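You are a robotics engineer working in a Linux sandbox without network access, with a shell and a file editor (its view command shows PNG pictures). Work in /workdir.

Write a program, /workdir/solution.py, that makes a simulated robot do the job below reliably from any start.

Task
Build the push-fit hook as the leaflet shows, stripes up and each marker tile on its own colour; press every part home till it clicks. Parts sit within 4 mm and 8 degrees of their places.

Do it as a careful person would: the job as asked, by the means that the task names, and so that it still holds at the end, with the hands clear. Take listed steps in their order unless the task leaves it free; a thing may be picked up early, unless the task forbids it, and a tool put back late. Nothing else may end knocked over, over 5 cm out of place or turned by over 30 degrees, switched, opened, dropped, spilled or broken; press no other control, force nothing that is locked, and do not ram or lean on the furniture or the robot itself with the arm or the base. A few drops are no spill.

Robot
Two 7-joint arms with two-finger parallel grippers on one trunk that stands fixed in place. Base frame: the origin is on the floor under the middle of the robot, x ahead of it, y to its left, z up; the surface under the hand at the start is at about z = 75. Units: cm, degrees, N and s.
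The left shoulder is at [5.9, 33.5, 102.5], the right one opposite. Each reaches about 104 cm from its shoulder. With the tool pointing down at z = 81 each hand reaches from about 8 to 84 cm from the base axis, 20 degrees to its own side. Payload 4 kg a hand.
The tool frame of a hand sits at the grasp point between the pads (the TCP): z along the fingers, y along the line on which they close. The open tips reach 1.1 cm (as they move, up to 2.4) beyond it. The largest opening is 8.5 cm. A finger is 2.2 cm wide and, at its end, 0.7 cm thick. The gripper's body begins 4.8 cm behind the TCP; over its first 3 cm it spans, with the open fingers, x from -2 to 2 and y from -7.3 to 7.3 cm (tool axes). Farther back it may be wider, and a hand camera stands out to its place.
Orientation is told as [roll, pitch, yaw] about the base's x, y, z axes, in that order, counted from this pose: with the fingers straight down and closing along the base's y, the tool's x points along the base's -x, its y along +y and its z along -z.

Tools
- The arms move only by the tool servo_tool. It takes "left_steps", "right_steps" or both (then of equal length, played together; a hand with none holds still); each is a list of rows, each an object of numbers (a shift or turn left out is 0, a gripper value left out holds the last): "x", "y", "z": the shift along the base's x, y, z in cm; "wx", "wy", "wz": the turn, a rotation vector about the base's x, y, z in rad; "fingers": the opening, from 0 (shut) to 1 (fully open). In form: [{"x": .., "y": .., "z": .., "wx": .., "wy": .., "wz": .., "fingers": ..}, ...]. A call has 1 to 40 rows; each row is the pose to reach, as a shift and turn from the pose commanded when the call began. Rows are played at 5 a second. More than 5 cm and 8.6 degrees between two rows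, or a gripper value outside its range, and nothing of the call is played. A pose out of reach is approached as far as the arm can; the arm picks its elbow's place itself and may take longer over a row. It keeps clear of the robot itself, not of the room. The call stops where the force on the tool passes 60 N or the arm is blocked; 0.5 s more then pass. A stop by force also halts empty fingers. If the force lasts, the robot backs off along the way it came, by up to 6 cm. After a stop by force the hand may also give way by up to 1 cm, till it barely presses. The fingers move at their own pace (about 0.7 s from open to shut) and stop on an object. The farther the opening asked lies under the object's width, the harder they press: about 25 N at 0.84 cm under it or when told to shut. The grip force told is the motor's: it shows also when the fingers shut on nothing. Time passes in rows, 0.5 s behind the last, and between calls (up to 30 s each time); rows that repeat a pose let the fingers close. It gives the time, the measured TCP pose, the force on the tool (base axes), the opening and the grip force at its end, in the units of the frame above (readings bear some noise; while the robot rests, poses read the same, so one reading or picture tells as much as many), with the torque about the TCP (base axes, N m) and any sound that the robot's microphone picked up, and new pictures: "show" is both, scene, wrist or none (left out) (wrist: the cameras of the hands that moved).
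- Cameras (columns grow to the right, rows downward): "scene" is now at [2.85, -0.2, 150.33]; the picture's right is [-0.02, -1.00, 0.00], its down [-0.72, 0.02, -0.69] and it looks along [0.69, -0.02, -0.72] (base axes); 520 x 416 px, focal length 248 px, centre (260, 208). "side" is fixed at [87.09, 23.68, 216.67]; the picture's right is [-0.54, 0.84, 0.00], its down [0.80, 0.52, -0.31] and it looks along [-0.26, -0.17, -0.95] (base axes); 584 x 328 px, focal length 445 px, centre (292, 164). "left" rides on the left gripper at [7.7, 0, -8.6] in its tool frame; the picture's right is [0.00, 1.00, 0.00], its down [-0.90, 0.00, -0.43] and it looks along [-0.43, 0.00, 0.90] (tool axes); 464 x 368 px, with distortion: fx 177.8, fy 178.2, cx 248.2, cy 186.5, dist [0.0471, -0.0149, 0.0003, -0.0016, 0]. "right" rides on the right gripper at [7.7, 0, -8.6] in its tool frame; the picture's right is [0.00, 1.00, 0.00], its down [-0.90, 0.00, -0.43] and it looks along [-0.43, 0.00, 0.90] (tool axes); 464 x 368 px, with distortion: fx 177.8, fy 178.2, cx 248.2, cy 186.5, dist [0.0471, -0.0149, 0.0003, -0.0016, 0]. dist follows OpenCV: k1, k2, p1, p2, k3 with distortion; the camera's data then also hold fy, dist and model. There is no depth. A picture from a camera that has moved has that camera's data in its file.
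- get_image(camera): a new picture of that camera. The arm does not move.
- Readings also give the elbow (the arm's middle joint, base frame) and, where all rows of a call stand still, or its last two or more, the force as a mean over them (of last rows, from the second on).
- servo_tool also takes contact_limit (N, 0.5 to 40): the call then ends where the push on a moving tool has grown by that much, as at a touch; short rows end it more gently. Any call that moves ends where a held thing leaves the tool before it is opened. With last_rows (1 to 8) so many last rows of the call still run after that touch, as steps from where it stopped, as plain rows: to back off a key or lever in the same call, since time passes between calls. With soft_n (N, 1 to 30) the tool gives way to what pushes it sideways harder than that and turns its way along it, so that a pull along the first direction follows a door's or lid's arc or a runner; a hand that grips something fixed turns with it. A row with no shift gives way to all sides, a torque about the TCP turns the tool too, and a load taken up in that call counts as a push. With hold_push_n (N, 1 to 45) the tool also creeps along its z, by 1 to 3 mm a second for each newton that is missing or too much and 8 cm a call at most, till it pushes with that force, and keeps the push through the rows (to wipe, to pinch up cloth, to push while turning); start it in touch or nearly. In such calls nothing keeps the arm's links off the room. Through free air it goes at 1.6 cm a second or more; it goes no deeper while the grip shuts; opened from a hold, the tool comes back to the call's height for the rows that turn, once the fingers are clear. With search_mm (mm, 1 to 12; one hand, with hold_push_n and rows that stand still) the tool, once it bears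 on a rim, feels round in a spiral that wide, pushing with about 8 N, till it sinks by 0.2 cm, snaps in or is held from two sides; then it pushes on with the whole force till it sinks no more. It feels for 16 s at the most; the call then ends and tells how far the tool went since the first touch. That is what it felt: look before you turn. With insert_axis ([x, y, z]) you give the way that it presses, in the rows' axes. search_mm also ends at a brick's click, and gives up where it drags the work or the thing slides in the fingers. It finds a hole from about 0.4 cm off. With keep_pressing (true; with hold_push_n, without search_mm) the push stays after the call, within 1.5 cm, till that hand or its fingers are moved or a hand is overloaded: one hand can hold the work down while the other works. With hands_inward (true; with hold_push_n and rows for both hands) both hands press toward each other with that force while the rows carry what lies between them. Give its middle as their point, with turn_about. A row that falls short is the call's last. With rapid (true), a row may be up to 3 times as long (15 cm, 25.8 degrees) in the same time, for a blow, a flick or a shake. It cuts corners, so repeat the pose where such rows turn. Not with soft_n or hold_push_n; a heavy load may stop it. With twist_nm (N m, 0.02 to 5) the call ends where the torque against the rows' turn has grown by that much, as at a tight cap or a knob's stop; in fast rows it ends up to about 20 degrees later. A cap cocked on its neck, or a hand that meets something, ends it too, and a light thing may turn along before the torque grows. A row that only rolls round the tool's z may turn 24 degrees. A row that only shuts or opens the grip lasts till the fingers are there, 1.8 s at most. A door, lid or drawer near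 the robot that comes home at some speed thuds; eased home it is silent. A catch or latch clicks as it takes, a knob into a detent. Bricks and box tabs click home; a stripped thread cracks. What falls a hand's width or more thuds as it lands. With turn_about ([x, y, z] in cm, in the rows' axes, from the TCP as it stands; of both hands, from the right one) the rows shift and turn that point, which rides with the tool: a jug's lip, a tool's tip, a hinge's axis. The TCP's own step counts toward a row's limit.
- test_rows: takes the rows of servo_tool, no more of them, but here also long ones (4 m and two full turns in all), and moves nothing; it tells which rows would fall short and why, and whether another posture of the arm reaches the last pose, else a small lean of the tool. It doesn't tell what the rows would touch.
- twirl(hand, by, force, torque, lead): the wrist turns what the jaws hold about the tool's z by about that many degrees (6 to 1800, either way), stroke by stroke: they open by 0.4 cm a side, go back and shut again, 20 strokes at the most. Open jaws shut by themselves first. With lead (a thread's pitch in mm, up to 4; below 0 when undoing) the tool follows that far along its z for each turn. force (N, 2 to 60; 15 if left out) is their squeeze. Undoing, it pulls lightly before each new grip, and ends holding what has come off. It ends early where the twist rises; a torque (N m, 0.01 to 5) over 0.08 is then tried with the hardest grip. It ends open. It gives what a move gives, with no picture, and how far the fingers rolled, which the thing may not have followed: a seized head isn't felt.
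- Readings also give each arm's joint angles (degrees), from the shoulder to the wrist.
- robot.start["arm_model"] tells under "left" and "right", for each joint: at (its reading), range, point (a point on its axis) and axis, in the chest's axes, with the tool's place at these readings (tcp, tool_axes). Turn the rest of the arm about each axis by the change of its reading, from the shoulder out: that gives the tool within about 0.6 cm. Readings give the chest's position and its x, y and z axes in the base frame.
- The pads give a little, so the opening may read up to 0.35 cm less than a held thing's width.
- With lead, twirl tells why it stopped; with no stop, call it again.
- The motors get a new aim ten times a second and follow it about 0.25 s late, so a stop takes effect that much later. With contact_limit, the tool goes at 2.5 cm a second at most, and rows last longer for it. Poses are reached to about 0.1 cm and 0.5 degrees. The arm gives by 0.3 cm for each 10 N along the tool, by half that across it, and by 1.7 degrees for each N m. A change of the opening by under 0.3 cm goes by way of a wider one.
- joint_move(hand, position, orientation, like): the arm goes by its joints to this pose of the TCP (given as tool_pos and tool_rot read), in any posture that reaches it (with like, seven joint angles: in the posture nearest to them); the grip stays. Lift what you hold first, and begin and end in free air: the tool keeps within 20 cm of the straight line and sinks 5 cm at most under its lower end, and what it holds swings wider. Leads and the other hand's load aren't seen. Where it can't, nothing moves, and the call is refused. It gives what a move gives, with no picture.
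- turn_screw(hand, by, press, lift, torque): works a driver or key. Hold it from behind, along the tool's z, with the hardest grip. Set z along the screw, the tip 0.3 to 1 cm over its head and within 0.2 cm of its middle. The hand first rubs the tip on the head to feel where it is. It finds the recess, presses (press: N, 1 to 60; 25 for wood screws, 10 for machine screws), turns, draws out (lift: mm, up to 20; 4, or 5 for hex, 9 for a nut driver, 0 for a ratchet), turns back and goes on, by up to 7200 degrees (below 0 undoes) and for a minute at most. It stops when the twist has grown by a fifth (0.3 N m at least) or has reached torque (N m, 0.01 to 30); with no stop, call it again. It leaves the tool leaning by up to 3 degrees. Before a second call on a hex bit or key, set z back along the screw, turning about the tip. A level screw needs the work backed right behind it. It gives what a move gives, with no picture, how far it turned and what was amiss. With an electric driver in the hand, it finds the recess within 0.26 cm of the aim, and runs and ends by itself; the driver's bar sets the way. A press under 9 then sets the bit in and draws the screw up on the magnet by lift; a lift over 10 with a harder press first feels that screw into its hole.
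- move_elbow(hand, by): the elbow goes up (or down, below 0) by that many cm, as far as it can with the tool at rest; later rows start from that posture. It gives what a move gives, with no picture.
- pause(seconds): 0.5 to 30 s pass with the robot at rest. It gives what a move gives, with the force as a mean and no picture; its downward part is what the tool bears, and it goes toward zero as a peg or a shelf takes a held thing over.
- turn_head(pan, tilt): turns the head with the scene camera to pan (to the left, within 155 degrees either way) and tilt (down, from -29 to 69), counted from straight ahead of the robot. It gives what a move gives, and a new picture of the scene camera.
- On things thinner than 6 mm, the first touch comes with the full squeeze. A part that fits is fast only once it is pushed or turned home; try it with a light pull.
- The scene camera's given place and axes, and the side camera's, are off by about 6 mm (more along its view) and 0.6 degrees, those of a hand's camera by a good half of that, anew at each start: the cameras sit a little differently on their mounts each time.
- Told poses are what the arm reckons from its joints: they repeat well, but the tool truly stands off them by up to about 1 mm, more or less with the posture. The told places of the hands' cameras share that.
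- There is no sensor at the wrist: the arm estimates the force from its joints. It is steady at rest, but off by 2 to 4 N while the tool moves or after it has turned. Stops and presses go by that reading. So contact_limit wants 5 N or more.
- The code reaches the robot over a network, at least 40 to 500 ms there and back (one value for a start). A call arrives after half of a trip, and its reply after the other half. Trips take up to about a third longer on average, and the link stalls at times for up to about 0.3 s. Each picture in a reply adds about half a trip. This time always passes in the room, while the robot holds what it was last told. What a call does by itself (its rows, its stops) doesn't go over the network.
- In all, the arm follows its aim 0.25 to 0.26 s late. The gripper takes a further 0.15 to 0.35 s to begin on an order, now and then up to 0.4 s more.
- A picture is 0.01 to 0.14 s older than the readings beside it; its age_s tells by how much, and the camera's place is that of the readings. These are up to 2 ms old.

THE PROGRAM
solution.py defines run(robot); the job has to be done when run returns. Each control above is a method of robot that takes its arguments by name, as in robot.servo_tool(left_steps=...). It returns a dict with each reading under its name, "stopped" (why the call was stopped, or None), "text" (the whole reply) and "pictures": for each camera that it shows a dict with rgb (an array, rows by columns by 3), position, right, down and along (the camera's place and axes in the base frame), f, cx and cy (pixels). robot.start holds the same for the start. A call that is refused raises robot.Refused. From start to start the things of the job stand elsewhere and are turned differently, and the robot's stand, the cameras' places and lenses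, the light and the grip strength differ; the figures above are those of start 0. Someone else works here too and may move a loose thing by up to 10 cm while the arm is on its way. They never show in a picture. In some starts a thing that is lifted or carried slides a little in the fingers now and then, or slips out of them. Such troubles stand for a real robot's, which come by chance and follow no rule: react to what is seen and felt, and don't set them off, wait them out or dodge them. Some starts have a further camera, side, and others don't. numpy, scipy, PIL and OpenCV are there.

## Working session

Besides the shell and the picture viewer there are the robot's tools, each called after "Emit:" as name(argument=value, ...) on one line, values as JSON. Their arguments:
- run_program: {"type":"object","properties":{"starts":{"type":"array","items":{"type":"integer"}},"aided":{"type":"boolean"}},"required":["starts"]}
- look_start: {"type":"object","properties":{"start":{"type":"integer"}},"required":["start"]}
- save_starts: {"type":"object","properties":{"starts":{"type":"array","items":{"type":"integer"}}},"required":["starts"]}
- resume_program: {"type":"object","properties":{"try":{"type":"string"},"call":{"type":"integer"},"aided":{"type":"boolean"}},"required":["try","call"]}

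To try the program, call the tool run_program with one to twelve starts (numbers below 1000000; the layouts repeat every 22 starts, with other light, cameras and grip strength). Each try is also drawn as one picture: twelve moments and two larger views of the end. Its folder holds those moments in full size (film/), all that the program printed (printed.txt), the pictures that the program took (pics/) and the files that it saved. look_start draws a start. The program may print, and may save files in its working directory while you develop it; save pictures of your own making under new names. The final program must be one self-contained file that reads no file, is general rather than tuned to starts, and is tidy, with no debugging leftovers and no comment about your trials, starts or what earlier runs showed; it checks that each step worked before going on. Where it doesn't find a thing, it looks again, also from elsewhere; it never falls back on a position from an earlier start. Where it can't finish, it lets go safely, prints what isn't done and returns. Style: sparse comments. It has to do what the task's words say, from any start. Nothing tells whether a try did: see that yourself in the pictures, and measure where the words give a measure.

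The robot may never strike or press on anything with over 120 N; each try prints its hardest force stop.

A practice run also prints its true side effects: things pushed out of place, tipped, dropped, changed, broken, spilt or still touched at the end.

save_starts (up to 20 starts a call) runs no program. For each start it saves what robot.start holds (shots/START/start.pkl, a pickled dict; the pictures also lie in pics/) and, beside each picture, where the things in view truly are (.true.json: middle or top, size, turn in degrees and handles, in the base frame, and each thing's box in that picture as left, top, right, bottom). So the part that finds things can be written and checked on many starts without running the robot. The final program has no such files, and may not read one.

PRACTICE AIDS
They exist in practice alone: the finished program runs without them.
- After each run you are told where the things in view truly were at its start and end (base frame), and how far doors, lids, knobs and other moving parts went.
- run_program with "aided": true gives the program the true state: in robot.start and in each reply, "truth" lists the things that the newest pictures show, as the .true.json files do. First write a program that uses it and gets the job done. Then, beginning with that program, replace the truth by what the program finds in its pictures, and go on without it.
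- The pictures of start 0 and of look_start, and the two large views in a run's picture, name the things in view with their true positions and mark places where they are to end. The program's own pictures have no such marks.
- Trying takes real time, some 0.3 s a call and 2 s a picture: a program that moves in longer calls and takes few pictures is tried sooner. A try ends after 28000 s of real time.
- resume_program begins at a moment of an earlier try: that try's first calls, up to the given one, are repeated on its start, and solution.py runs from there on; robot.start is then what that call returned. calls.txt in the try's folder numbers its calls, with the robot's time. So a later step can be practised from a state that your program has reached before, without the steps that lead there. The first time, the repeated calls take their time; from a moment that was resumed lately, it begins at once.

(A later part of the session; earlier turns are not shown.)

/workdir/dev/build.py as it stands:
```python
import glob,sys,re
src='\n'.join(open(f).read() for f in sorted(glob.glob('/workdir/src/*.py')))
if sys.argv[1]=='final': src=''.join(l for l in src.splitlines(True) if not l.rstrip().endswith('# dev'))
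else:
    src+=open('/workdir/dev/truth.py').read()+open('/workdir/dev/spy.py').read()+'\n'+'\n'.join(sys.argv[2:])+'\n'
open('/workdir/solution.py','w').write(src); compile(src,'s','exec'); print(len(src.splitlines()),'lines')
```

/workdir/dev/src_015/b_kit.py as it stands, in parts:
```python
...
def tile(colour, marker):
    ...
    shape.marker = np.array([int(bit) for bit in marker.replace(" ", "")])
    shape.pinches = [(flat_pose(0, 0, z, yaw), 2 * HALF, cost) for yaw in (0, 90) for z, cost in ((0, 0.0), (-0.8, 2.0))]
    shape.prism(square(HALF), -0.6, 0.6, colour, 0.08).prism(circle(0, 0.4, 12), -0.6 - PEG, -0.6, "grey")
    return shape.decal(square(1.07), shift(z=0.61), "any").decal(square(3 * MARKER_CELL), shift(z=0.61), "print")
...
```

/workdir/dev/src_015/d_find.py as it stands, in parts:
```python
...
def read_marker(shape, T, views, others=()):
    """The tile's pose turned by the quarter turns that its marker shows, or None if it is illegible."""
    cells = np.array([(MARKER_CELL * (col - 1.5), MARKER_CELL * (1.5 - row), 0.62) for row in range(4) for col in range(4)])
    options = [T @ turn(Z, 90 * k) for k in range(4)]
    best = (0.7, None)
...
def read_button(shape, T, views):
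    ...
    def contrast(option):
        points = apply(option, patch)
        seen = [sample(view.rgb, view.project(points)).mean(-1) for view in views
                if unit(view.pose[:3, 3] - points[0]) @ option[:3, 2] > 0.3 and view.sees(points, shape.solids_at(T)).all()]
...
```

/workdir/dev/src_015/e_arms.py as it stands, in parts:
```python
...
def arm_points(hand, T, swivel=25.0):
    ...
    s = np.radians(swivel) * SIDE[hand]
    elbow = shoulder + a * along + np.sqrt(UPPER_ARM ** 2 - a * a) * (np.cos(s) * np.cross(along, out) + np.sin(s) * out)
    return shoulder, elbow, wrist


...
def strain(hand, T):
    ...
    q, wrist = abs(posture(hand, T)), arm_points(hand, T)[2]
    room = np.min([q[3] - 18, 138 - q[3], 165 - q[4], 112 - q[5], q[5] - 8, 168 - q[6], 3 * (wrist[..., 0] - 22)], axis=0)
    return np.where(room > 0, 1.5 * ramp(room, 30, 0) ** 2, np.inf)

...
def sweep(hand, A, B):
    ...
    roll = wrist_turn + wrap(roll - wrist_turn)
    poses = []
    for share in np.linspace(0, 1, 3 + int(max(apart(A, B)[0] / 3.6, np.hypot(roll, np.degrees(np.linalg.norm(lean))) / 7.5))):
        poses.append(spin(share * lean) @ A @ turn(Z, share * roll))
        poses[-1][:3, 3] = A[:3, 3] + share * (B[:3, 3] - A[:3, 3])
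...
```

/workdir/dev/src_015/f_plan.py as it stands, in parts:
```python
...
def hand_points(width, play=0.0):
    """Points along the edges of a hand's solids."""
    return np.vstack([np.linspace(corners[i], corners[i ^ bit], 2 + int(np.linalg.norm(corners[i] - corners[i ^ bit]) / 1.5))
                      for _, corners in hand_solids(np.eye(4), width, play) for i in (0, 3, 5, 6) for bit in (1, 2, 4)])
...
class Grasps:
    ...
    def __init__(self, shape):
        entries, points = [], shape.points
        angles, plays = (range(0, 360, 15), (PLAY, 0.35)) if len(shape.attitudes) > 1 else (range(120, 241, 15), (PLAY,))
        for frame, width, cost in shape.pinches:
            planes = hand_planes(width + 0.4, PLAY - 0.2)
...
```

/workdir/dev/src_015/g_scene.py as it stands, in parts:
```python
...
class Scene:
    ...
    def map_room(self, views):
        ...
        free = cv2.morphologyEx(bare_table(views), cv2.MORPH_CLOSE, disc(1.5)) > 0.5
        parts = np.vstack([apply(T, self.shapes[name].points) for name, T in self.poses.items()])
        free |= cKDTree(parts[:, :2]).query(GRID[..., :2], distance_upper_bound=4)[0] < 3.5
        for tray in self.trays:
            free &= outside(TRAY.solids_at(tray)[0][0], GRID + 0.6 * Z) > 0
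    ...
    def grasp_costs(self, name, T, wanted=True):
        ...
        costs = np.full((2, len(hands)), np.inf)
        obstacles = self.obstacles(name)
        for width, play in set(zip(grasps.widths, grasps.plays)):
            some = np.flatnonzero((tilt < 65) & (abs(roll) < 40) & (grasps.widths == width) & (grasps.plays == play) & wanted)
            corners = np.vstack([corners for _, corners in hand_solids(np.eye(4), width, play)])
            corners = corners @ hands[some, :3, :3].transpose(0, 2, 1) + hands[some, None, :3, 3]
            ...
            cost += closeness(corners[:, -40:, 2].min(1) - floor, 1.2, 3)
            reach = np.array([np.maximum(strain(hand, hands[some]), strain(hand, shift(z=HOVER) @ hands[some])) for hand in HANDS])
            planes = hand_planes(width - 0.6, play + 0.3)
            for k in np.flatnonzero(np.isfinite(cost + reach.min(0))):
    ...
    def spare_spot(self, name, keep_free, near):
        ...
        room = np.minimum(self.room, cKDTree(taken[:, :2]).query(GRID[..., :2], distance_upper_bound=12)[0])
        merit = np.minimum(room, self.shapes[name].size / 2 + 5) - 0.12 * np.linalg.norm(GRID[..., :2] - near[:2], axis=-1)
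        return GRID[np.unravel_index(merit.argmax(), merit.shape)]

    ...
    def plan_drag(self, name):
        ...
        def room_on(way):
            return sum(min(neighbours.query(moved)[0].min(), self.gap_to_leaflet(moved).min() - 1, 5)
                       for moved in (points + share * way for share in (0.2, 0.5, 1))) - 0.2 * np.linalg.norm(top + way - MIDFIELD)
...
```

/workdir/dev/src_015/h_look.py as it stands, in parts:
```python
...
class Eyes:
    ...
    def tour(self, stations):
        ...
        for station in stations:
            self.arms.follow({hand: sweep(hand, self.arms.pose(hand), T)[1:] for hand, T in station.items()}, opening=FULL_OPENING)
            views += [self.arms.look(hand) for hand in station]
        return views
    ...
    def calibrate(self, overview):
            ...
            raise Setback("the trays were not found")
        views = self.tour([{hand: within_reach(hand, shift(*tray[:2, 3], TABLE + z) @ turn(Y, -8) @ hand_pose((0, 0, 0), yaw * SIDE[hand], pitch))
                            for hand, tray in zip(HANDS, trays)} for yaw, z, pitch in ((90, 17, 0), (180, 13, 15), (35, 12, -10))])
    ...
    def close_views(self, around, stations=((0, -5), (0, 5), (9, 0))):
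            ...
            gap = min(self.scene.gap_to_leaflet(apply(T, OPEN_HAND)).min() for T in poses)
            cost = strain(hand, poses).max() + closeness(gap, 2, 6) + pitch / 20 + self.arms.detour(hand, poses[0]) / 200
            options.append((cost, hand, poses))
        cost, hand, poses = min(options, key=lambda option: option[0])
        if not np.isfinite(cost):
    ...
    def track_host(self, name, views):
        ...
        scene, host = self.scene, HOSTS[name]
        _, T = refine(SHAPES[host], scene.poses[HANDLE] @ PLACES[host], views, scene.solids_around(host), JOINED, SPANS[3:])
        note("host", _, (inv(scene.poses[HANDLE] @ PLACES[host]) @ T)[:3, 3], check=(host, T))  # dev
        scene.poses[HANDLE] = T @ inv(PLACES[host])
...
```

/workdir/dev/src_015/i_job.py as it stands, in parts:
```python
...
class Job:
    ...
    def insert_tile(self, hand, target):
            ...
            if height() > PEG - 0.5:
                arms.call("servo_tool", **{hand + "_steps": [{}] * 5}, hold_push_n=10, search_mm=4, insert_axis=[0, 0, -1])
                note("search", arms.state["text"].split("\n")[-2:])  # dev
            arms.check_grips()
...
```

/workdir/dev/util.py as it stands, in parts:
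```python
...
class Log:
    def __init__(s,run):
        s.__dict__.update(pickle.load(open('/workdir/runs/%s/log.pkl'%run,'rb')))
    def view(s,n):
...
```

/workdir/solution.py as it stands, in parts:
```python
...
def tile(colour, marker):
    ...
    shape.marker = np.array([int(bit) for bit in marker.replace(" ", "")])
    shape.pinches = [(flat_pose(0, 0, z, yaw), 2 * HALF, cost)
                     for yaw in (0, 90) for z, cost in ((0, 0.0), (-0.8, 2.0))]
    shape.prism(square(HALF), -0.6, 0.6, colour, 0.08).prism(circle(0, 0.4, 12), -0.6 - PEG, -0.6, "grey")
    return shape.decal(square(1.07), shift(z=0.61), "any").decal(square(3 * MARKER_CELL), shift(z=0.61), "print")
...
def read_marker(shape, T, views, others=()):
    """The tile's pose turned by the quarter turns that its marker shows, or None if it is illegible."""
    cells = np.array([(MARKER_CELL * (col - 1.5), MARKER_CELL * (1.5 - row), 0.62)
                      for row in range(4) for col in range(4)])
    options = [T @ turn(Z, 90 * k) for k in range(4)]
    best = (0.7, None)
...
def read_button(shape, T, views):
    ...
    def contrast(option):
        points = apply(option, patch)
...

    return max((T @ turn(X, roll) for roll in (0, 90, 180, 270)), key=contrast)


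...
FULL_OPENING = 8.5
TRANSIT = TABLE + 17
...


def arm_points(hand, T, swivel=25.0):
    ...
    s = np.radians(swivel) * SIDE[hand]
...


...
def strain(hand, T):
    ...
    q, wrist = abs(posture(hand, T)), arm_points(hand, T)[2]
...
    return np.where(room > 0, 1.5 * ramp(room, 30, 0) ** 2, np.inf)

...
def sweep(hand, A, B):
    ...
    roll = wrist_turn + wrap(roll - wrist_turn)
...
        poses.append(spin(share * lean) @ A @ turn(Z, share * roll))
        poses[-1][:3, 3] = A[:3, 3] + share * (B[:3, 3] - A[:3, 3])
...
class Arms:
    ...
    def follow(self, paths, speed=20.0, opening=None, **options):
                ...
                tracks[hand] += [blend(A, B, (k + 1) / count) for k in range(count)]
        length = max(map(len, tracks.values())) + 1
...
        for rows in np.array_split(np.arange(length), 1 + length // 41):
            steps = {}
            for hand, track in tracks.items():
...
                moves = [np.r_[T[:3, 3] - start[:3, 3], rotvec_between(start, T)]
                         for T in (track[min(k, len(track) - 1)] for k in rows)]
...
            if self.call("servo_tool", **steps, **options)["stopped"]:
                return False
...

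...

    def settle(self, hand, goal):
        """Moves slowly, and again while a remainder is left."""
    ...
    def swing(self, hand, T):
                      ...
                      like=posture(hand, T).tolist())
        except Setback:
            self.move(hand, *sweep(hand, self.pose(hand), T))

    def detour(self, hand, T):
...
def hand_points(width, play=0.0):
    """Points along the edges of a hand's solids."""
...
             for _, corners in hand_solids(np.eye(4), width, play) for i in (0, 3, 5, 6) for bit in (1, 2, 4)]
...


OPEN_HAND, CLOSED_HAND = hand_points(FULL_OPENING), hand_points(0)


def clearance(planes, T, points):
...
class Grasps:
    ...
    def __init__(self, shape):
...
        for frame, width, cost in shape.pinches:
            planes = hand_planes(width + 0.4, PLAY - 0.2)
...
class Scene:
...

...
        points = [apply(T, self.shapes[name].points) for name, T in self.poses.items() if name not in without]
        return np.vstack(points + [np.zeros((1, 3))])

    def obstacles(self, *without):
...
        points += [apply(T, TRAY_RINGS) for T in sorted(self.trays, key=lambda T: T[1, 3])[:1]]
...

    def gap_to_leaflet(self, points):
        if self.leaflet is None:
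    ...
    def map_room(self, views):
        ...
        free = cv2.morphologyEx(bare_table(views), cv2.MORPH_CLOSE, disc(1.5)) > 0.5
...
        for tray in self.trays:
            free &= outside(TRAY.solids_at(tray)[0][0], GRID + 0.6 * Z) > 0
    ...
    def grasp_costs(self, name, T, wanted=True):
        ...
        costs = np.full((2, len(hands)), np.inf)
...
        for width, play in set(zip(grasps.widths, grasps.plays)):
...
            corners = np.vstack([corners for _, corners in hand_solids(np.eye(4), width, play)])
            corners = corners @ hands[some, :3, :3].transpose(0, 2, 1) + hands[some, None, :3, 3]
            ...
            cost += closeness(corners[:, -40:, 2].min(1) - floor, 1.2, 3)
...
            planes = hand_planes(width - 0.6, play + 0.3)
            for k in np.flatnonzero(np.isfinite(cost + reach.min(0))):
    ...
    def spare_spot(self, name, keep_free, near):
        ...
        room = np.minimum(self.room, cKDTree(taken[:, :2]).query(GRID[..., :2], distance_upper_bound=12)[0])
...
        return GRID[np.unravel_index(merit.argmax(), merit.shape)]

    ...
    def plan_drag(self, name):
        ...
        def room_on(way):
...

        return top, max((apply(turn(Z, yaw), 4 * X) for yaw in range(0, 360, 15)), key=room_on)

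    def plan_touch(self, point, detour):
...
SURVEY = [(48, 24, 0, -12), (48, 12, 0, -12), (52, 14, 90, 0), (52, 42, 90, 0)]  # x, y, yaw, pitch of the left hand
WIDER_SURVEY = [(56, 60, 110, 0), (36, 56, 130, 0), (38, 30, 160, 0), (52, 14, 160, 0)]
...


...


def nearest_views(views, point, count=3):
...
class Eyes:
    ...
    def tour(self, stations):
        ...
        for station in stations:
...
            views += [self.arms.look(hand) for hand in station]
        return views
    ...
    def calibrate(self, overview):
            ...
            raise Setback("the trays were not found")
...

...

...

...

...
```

```bash
cd /workdir && cat > /tmp/e.py <<'E'
import sys; sys.path.insert(0,'/workdir/dev')
from ed import sub
sub('b','''    shape.pinches = [(flat_pose(0, 0, z, yaw), 2 * HALF, cost) for yaw in (0, 90) for z, cost in ((0, 0.0), (-0.8, 2.0))]
''','''    shape.pinches = [(flat_pose(0, 0, z, yaw), 2 * HALF, cost)
                     for yaw in (0, 90) for z, cost in ((0, 0.0), (-0.8, 2.0))]
''')
sub('d','''    cells = np.array([(MARKER_CELL * (col - 1.5), MARKER_CELL * (1.5 - row), 0.62) for row in range(4) for col in range(4)])
''','''    cells = np.array([(MARKER_CELL * (col - 1.5), MARKER_CELL * (1.5 - row), 0.62)
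                      for row in range(4) for col in range(4)])
''',
('''        seen = [sample(view.rgb, view.project(points)).mean(-1) for view in views''','''
    return max((T @ turn(X, roll)'''),
'''        facing = [view for view in views if unit(view.pose[:3, 3] - points[0]) @ option[:3, 2] > 0.3]
        seen = [sample(view.rgb, view.project(points)).mean(-1) for view in facing
                if view.sees(points, shape.solids_at(T)).all()]
        unseen = 0.055 + 0.01 * option[2, 2]
        return max(((without_shading @ levels).std() / levels.mean() for levels in seen), default=unseen)
''')
sub('e','''    elbow = shoulder + a * along + np.sqrt(UPPER_ARM ** 2 - a * a) * (np.cos(s) * np.cross(along, out) + np.sin(s) * out)
    return shoulder, elbow, wrist
''','''    across = np.cos(s) * np.cross(along, out) + np.sin(s) * out
    return shoulder, shoulder + a * along + np.sqrt(UPPER_ARM ** 2 - a * a) * across, wrist
''',
'''    room = np.min([q[3] - 18, 138 - q[3], 165 - q[4], 112 - q[5], q[5] - 8, 168 - q[6], 3 * (wrist[..., 0] - 22)], axis=0)
''','''    margins = [q[3] - 18, 138 - q[3], 165 - q[4], 112 - q[5], q[5] - 8, 168 - q[6], 3 * (wrist[..., 0] - 22)]
    room = np.min(margins, axis=0)
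''',
'''    poses = []
    for share in np.linspace(0, 1, 3 + int(max(apart(A, B)[0] / 3.6, np.hypot(roll, np.degrees(np.linalg.norm(lean))) / 7.5))):
''','''    angle, poses = np.hypot(roll, np.degrees(np.linalg.norm(lean))), []
    for share in np.linspace(0, 1, 3 + int(max(apart(A, B)[0] / 3.6, angle / 7.5))):
''',
('''        length = max(map(len, tracks.values())) + 1''','''            if self.call("servo_tool", **steps'''),
'''        length = max(map(len, tracks.values())) + 1
        fingers = {} if opening is None else {"fingers": min(opening / FULL_OPENING, 1.0)}
        for rows in np.array_split(np.arange(length), 1 + length // 41):
            steps = {}
            for hand, track in tracks.items():
                start = self.pose(hand)
                moves = [np.r_[T[:3, 3] - start[:3, 3], rotvec_between(start, T)]
                         for T in (track[min(k, len(track) - 1)] for k in rows)]
                steps[hand + "_steps"] = [dict(zip(ROW_KEYS, move.tolist()), **fingers) for move in moves]
''',
'''TRANSIT = TABLE + 17
''','''TRANSIT = TABLE + 17
ROW_KEYS = ("x", "y", "z", "wx", "wy", "wz")
''')
sub('f',('''    return np.vstack([np.linspace(corners[i], corners[i ^ bit]''','''

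OPEN_HAND'''),'''    edges = [(corners[i], corners[i ^ bit])
             for _, corners in hand_solids(np.eye(4), width, play) for i in (0, 3, 5, 6) for bit in (1, 2, 4)]
    return np.vstack([np.linspace(a, b, 2 + int(np.linalg.norm(a - b) / 1.5)) for a, b in edges])
''',
'''        entries, points = [], shape.points
        angles, plays = (range(0, 360, 15), (PLAY, 0.35)) if len(shape.attitudes) > 1 else (range(120, 241, 15), (PLAY,))
''','''        entries, points, can_tip = [], shape.points, len(shape.attitudes) > 1
        angles, plays = (range(0, 360, 15), (PLAY, 0.35)) if can_tip else (range(120, 241, 15), (PLAY,))
''')
sub('g','''            some = np.flatnonzero((tilt < 65) & (abs(roll) < 40) & (grasps.widths == width) & (grasps.plays == play) & wanted)
''','''            some = np.flatnonzero(usable & (grasps.widths == width) & (grasps.plays == play))
''',
'''        obstacles = self.obstacles(name)
        for width, play''','''        obstacles, usable = self.obstacles(name), (tilt < 65) & (abs(roll) < 40) & wanted
        for width, play''',
'''            reach = np.array([np.maximum(strain(hand, hands[some]), strain(hand, shift(z=HOVER) @ hands[some])) for hand in HANDS])
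''','''            reach = np.max([[strain(hand, shift(z=z) @ hands[some]) for hand in HANDS] for z in (0, HOVER)], axis=0)
''',
'''        merit = np.minimum(room, self.shapes[name].size / 2 + 5) - 0.12 * np.linalg.norm(GRID[..., :2] - near[:2], axis=-1)
''','''        distance = np.linalg.norm(GRID[..., :2] - near[:2], axis=-1)
        merit = np.minimum(room, self.shapes[name].size / 2 + 5) - 0.12 * distance
''',
('''            return sum(min(neighbours.query(moved)''','''
        return top, max('''),'''            stages = [points + share * way for share in (0.2, 0.5, 1)]
            gaps = [min(neighbours.query(moved)[0].min(), self.gap_to_leaflet(moved).min() - 1, 5) for moved in stages]
            return sum(gaps) - 0.2 * np.linalg.norm(top + way - MIDFIELD)
''',
'''        parts = np.vstack([apply(T, self.shapes[name].points) for name, T in self.poses.items()])
        free |= cKDTree(parts[:, :2]).query(GRID[..., :2], distance_upper_bound=4)[0] < 3.5
''','''        free |= cKDTree(self.part_points()[:, :2]).query(GRID[..., :2], distance_upper_bound=4)[0] < 3.5
''',
('''    def obstacles(self''','''    def gap_to_leaflet'''),
'''    def part_points(self, *without):
        points = [apply(T, self.shapes[name].points) for name, T in self.poses.items() if name not in without]
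        return np.vstack(points + [np.zeros((1, 3))])

    def obstacles(self, *without):
        points = [apply(T, TRAY_RIM) for T in self.trays]
        points += [apply(T, TRAY_RINGS) for T in sorted(self.trays, key=lambda T: T[1, 3])[:1]]
        return np.vstack(points + [self.part_points(*without)])

''')
sub('h','''            self.arms.follow({hand: sweep(hand, self.arms.pose(hand), T)[1:] for hand, T in station.items()}, opening=FULL_OPENING)
''','''            paths = {hand: sweep(hand, self.arms.pose(hand), T)[1:] for hand, T in station.items()}
            self.arms.follow(paths, opening=FULL_OPENING)
''',
('''        views = self.tour([{hand: within_reach(hand, shift(*tray''','''        area = scene.search_area()'''),
'''        views = self.tour([{hand: over_tray(hand, tray, *look) for hand, tray in zip(HANDS, trays)}
                           for look in TRAY_LOOKS])
''',
'''(52, 14, 160, 0)]

''','''(52, 14, 160, 0)]
TRAY_LOOKS = [(17, 90, 0), (13, 180, 15), (12, 35, -10)]  # height, yaw, pitch


def over_tray(hand, tray, height, yaw, pitch):
    attitude = turn(Y, -8) @ hand_pose((0, 0, 0), yaw * SIDE[hand], pitch)
    return within_reach(hand, shift(*tray[:2, 3], TABLE + height) @ attitude)

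''',
('''            quality, T = refine(scene.shapes[name], scene.poses.pop(name)''','''
    def seek'''),
'''            nearest = nearest_views(views, last_seen[name])
            quality, T = refine(scene.shapes[name], scene.poses.pop(name), nearest, scene.solids())
            if quality > 0.48 and name != doubted:
                scene.poses[name] = T
        missing = [name for name in scene.shapes if name not in scene.poses]
        for name in sorted(missing, key=lambda name: (name not in last_seen, scene.shapes[name].colour not in HUES)):
            if not (name in last_seen and self.inspect(name, last_seen[name], SURE_FIT - 0.1)):
                self.seek(name, views, trusted)
''',
'''            cost = strain(hand, poses).max() + closeness(gap, 2, 6) + pitch / 20 + self.arms.detour(hand, poses[0]) / 200
            options.append((cost, hand, poses))
''','''            cost = strain(hand, poses).max() + closeness(gap, 2, 6) + pitch / 20
            options.append((cost + self.arms.detour(hand, poses[0]) / 200, hand, poses))
''',
'''        _, T = refine(SHAPES[host], scene.poses[HANDLE] @ PLACES[host], views, scene.solids_around(host), JOINED, SPANS[3:])
''','''        seat = scene.poses[HANDLE] @ PLACES[host]
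        _, T = refine(SHAPES[host], seat, views, scene.solids_around(host), JOINED, SPANS[3:])
''')
sub('i','''            corners = apply(scene.poses[name], scene.shapes[name].corners)
            if floor_at(scene.middle(name), scene.trays) == TABLE and cKDTree(zone[:, :2]).query(corners[:, :2])[0].min() < 1.5:
''','''            corners = apply(scene.poses[name], scene.shapes[name].corners)
            in_the_way = cKDTree(zone[:, :2]).query(corners[:, :2])[0].min() < 1.5
            if in_the_way and floor_at(scene.middle(name), scene.trays) == TABLE:
''',
'''                arms.call("servo_tool", **{hand + "_steps": [{}] * 5}, hold_push_n=10, search_mm=4, insert_axis=[0, 0, -1])
''','''                arms.search_down(hand)
''',
'''                except Setback as setback:
                    note("in vain", str(setback))  # dev
''','''                except Setback:
                    note("in vain")  # dev
''',
('''    with contextlib.suppress(Setback):
        job.build()''','''    if job.scene.to_come:
        print("Not'''),
'''    for step in (job.build, job.withdraw):
        try:
            step()
        except Setback as setback:
            print(setback)
''',
'''    def join(self, name, margin):''','''    def withdraw(self):
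        self.let_go()
        for hand in HANDS:
            self.arms.rest(hand)

    def join(self, name, margin):''')
sub('e','''    def settle(self''','''    def search_down(self, hand):
        self.call("servo_tool", **{hand + "_steps": [{}] * 5}, hold_push_n=10, search_mm=4, insert_axis=[0, 0, -1])

    def settle(self''')
import glob
for f in glob.glob('/workdir/src/*.py'):
    s=open(f).read().rstrip('\n')+'\n'; open(f,'w').write(s)
E
python /tmp/e.py && python dev/build.py final && python dev/undef.py && awk 'length>120{print FNR": "length": "$0}' solution.py; grep -n "#" solution.py | grep -v "# ----"
```

```text
1881 lines
unused globals {'run'}
unused methods {'__init__'}
unknown attrs set()
111:        self.attitudes = list(attitudes)  # the ways in which it can lie, the upright one first
114:        self.pinches = []               # frame with y along the closing line, width, cost
115:        self.skin = np.zeros((0, 8))    # point, normal, area, colour
116:        self.edges = np.zeros((0, 14))  # point, tangent, two face normals, bevel, weight as a crease
220:# A bar's frame lies on its axis at the root of the plug, x along the plug and z up.
241:# Each of these gives a shape and the seat of the next part in the chain.
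271:# A tile's frame lies in the middle of its plate, with the peg along -z.
286:# Each tile's host, its boss there, and its marker as the leaflet shows it from above.
312:        # A pad that overlaps a joint can prise it open.
466:    # Contact shadows blur the edges that lie on the ground.
506:SPANS = (7, 6, 5, 4, 3, 2, 1.5, 1.5)  # how far edges are sought in each round, in pixels
573:# What a pixel counts for a pose if it has the expected colour, and against it if not.
906:        self.gripping = {}  # for a closed hand, the width of what it holds
908:        self.popped = []    # where the hands were when a joint was heard to open
1047:MIDFIELD = np.array([48.0, 0.0, TABLE])  # where both hands reach well
1049:PLAY = 0.8  # the gap between an opened finger and the part
1359:SURVEY = [(48, 24, 0, -12), (48, 12, 0, -12), (52, 14, 90, 0), (52, 42, 90, 0)]  # x, y, yaw, pitch of the left hand
1361:TRAY_LOOKS = [(17, 90, 0), (13, 180, 15), (12, 35, -10)]  # height, yaw, pitch
1477:        if name not in TILES and abs(T[2, 0]) > 0.9:  # it stands on end, and its other sides have not shown yet
1544:        self.held = {}  # for a gripping hand, the part and its pose in the hand's frame
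1706:        if abs(apply(held, scene.shapes[name].balance_point)[0]) > 1.2:  # held off its middle, it could swing down
1811:        overshoot = -gap()  # the arms give, so the force grows with it
```

```bash
cd /workdir && grep -h -B2 -A4 "drag" runs/015_start36/out.txt runs/015_start42/out.txt | cut -c1-170; cat dev/mont.py; cat > /tmp/t.py <<'E'
import sys; sys.path.insert(0,'/workdir/dev')
from util import *
import os
runs={}
for d in sorted(glob.glob('/workdir/runs/01[0345]_*')):
    s=int(d.split('start')[1]); 
    if os.path.exists(d+'/log.pkl'): runs[s%22]=os.path.basename(d)
ims=[]
for k in sorted(runs):
    l=Log(runs[k]); foot,hw=l.leaflet
    P=foot@turn(Y,LEAFLET_LEAN)
    g=np.stack(np.meshgrid(np.arange(31,0,-0.12),np.arange(22,-22,-0.12),indexing='ij'),-1)
    pts=apply(P,np.dstack([0*g[...,0],g[...,1],g[...,0]]))
    best=None
    for n in list(l.pics)[:14]:
        v=l.view(n); sc=v.sees(pts[::12,::12].reshape(-1,3)).mean()-0.004*np.linalg.norm(v.pose[:3,3]-pts.mean((0,1)))
        if best is None or sc>best[0]: best=(sc,v)
    v=best[1]; I=np.clip(sample(v.rgb,v.project(pts))*220,0,255).astype(np.uint8).copy()
    cv2.putText(I,str(k),(3,18),0,.6,(255,0,0),2); ims.append(I)
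while len(ims)%5: ims.append(ims[0]*0)
M=np.vstack([np.hstack(ims[i:i+5]) for i in range(0,len(ims),5)])
cv2.imwrite('/workdir/tmp/leaflets.png',M[...,::-1]); print(M.shape,sorted(runs))
E
OMP_NUM_THREADS=1 python /tmp/t.py
```

```text
[784 1550s] ===== green tile
[790 1558s] inspected green tile 0.69 (63.9 -22.0 76.4 y88 p-0 r90) ERR [ 0.09  0.05 -0.  ] y-72.7 t90/90
[790 1558s] drag green tile right (64.0 -21.9 80.2 y-150 p-0 r0) [-3.86 -1.04  0.  ]
[792 1569s]   * servo_tool stopped in row 13 (right hand): the force on the tool changed by as much as was asked; the commanded pose now lies on the row's line, as far al
[800 1579s] inspected green tile 0.63 (61.3 -22.8 76.4 y-86 p0 r90) ERR [0.07 0.04 0.  ] y113.1 t90/90
[800 1579s] carry green tile right (61.7 -22.9 78.0 y160 p-15 r0) (50.4 1.1 78.0 y135 p-15 r-0)
[804 1596s] tracked green tile 0.61 [0.03 1.3 ] ERR [0.04 0.07 0.  ] y116.5 t90/90
--
[812 1610s] ===== green tile
[818 1618s] inspected green tile 0.72 (46.1 -38.8 76.9 y32 p-0 r48) ERR [-0.1  -0.09  0.1 ] y0.6 t48/48
[818 1618s] drag green tile right (45.8 -38.5 80.7 y-30 p-0 r0) [4. 0. 0.]
[820 1629s]   * servo_tool stopped in row 12 (right hand): the force on the tool changed by as much as was asked; the commanded pose now lies on the row's line, as far al
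[828 1640s] inspected green tile 0.74 (46.6 -39.8 76.8 y30 p-0 r90) ERR [-0.04 -0.17 -0.  ] y-1.3 t90/90
[828 1640s] carry green tile right (46.2 -39.1 79.0 y120 p0 r0) (47.9 0.9 78.6 y-135 p-0 r0)
[832 1659s] tracked green tile 0.71 [0.02 0.59] ERR [-0.03 -0.16 -0.  ] y-2.1 t90/90
--
[973 1934s] ===== red tile
[979 1942s] inspected red tile 0.74 (63.8 -14.3 75.6 y-167 p-0 r0) ERR [-0.01 -0.08 -0.  ] y89.5 t180/180
[979 1942s] drag red tile right (63.9 -14.2 79.8 y-60 p-0 r0) [4. 0. 0.]
[981 1952s]   * servo_tool stopped in row 12 (right hand): the force on the tool changed by as much as was asked; the commanded pose now lies on the row's line, as far al
[989 1963s] inspected red tile 0.74 (63.8 -14.3 75.6 y-166 p-0 r0) ERR [-0.02 -0.11 -0.  ] y89.8 t180/180
[989 1963s] drag red tile right (63.7 -14.4 79.8 y-60 p-0 r0) [4. 0. 0.]
[991 1974s]   * servo_tool stopped in row 13 (right hand): the force on the tool changed by as much as was asked; the commanded pose now lies on the row's line, as far al
[999 1985s] inspected red tile 0.75 (64.7 -14.3 75.6 y-166 p0 r0) ERR [-0.02 -0.11 -0.  ] y89.6 t180/180
[999 1985s] carry red tile right (65.0 -15.6 77.8 y-76 p45 r0) (46.9 2.1 77.8 y-45 p-45 r-0)
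[1003 1997s] tracked red tile 0.69 [0.03 0.58] ERR [-0.01 -0.08 -0.  ] y89.0 t180/180
import sys,pickle,glob,numpy as np,cv2
def mont(ims,cols,out,scale=1,rot=True):
    ims=[np.ascontiguousarray(i[::-1,::-1]) if rot else i for i in ims]
    ims=[cv2.resize(i,None,fx=scale,fy=scale,interpolation=cv2.INTER_CUBIC) for i in ims]
    h=max(i.shape[0] for i in ims); w=max(i.shape[1] for i in ims)
    rows=-(-len(ims)//cols)
    W=np.zeros((rows*h,cols*w,3),np.uint8)
    for k,i in enumerate(ims):
        W[k//cols*h:k//cols*h+i.shape[0],k%cols*w:k%cols*w+i.shape[1]]=i
    cv2.imwrite(out,W[...,::-1])
def load(pat): return [pickle.load(open(f,'rb')) for f in sorted(glob.glob(pat))]
def Kof(p): return np.array([[p['f'],0,p['cx']],[0,p.get('fy',p['f']),p['cy']],[0,0,1]])
def proj(p,P):
    P=np.array(P,float)
    Q=(P.reshape(-1,3)-p['position'])@np.c_[p['right'],p['down'],p['along']]
    return cv2.projectPoints(Q,np.zeros(3),np.zeros(3),Kof(p),p.get('dist',np.zeros(5)))[0].reshape(P.shape[:-1]+(2,)).astype(np.float32)
def rect(p,c,a,b,w,h,s,grid=1):
    u,v=np.meshgrid(np.arange(-w,w,1/s),np.arange(-h,h,1/s))
    P=np.array(c)+u[...,None]*np.array(a)+v[...,None]*np.array(b)
    m=proj(p,P); I=cv2.remap(p['rgb'],m[...,0],m[...,1],cv2.INTER_CUBIC)
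    if grid:
        g=(abs(u/grid-np.round(u/grid))*grid<0.5/s)|(abs(v/grid-np.round(v/grid))*grid<0.5/s)
        I[g]=I[g]*0.6+np.array([0,255,255])*0.4
    return I
(1295, 1835, 3) [1, 2, 3, 4, 5, 6, 7, 8, 9, 10, 11, 12, 13, 14, 15, 16, 17, 18, 19, 20, 21]
```

View /workdir/tmp/leaflets.png

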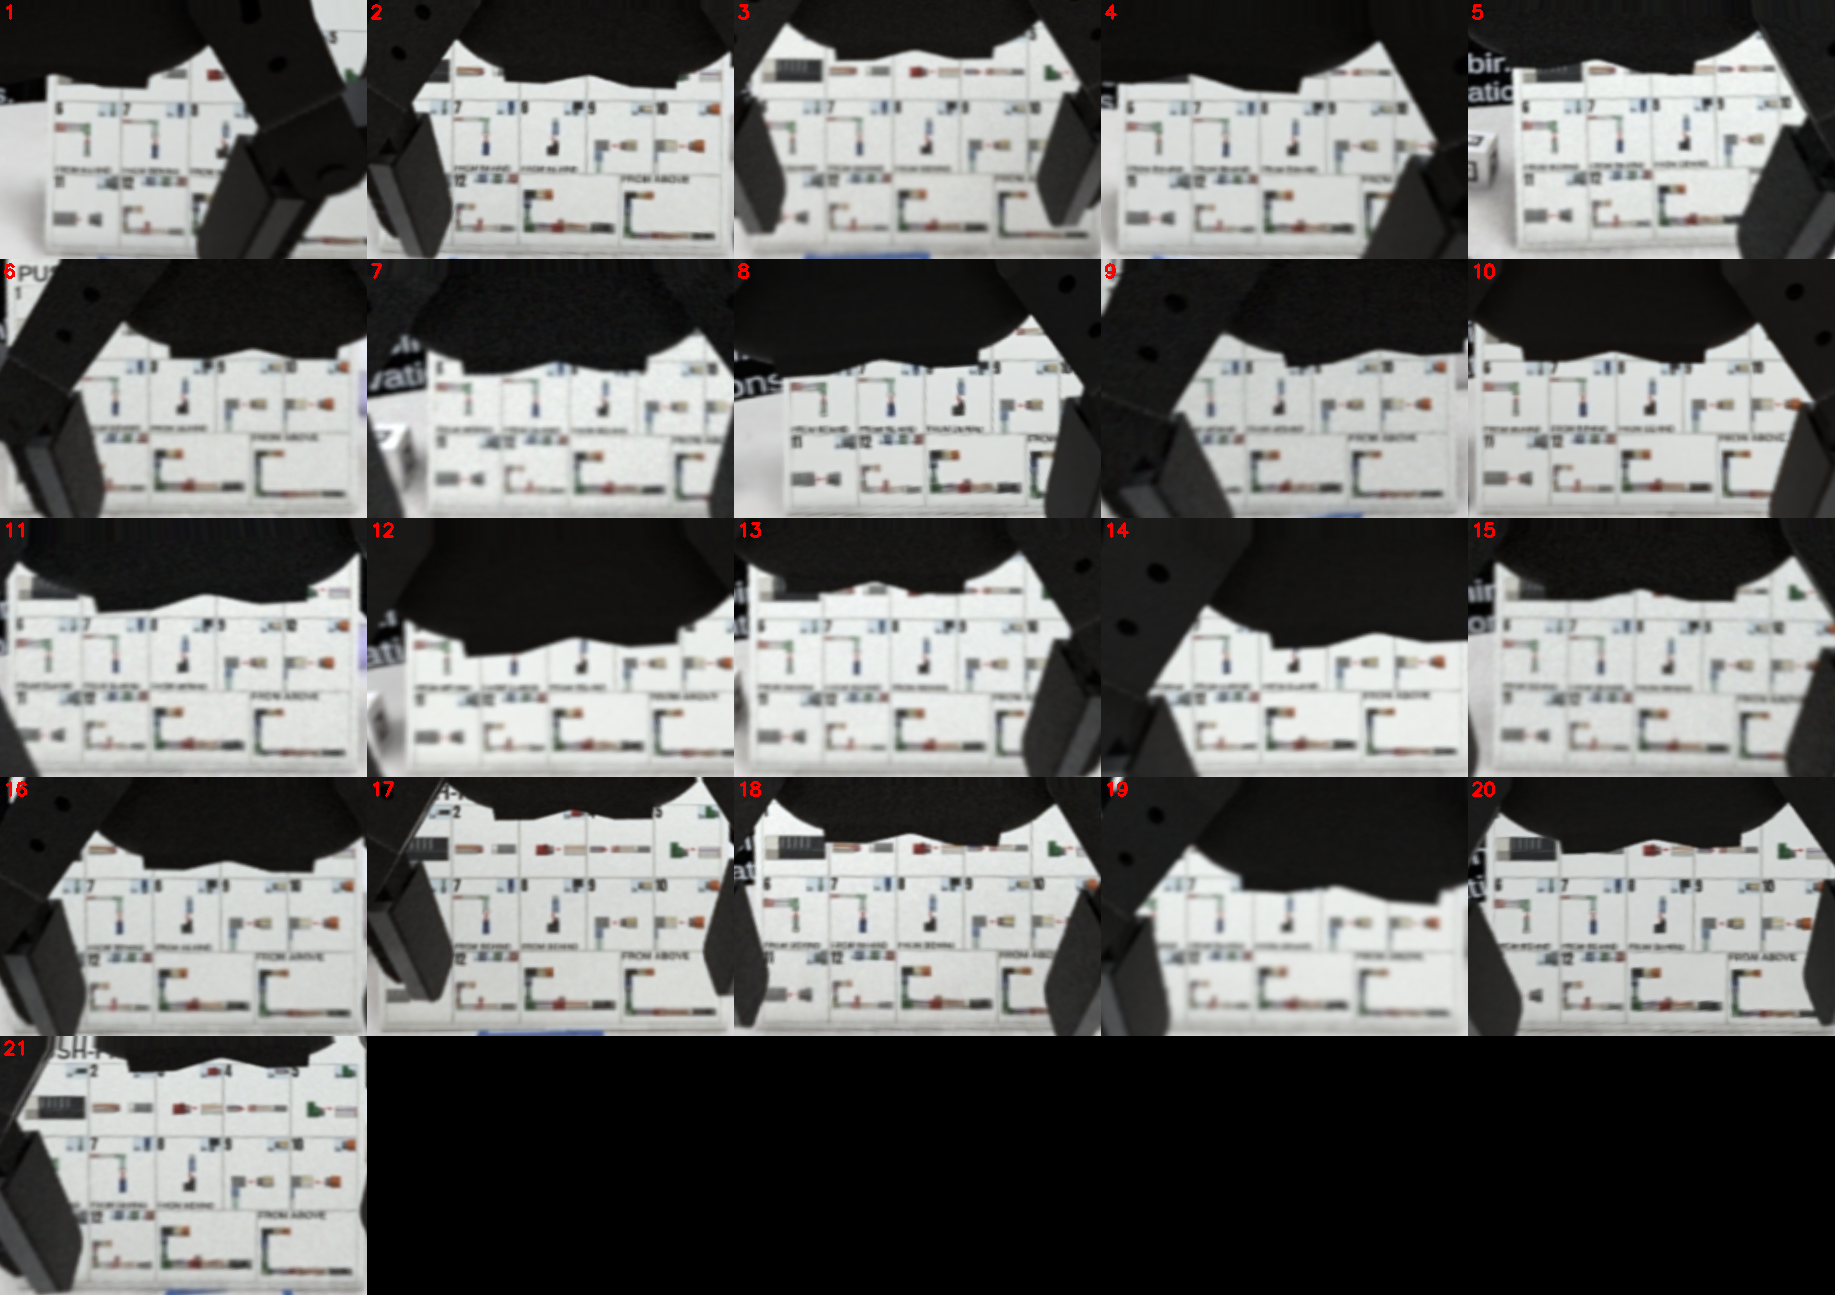

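```bash
cd /workdir && rm -rf dev/src_016 && cp -r src dev/src_016 && python dev/build.py final && cp solution.py dev/final_016.py && grep -n "note(\|Spy\|truth\|open(" solution.py
```

```text
1881 lines
977:    def open(self, hand, width):
1738:            arms.open(hand, arms.width(hand) + 2 * PLAY)
1868:        arms.open(hand, 5.0)
```

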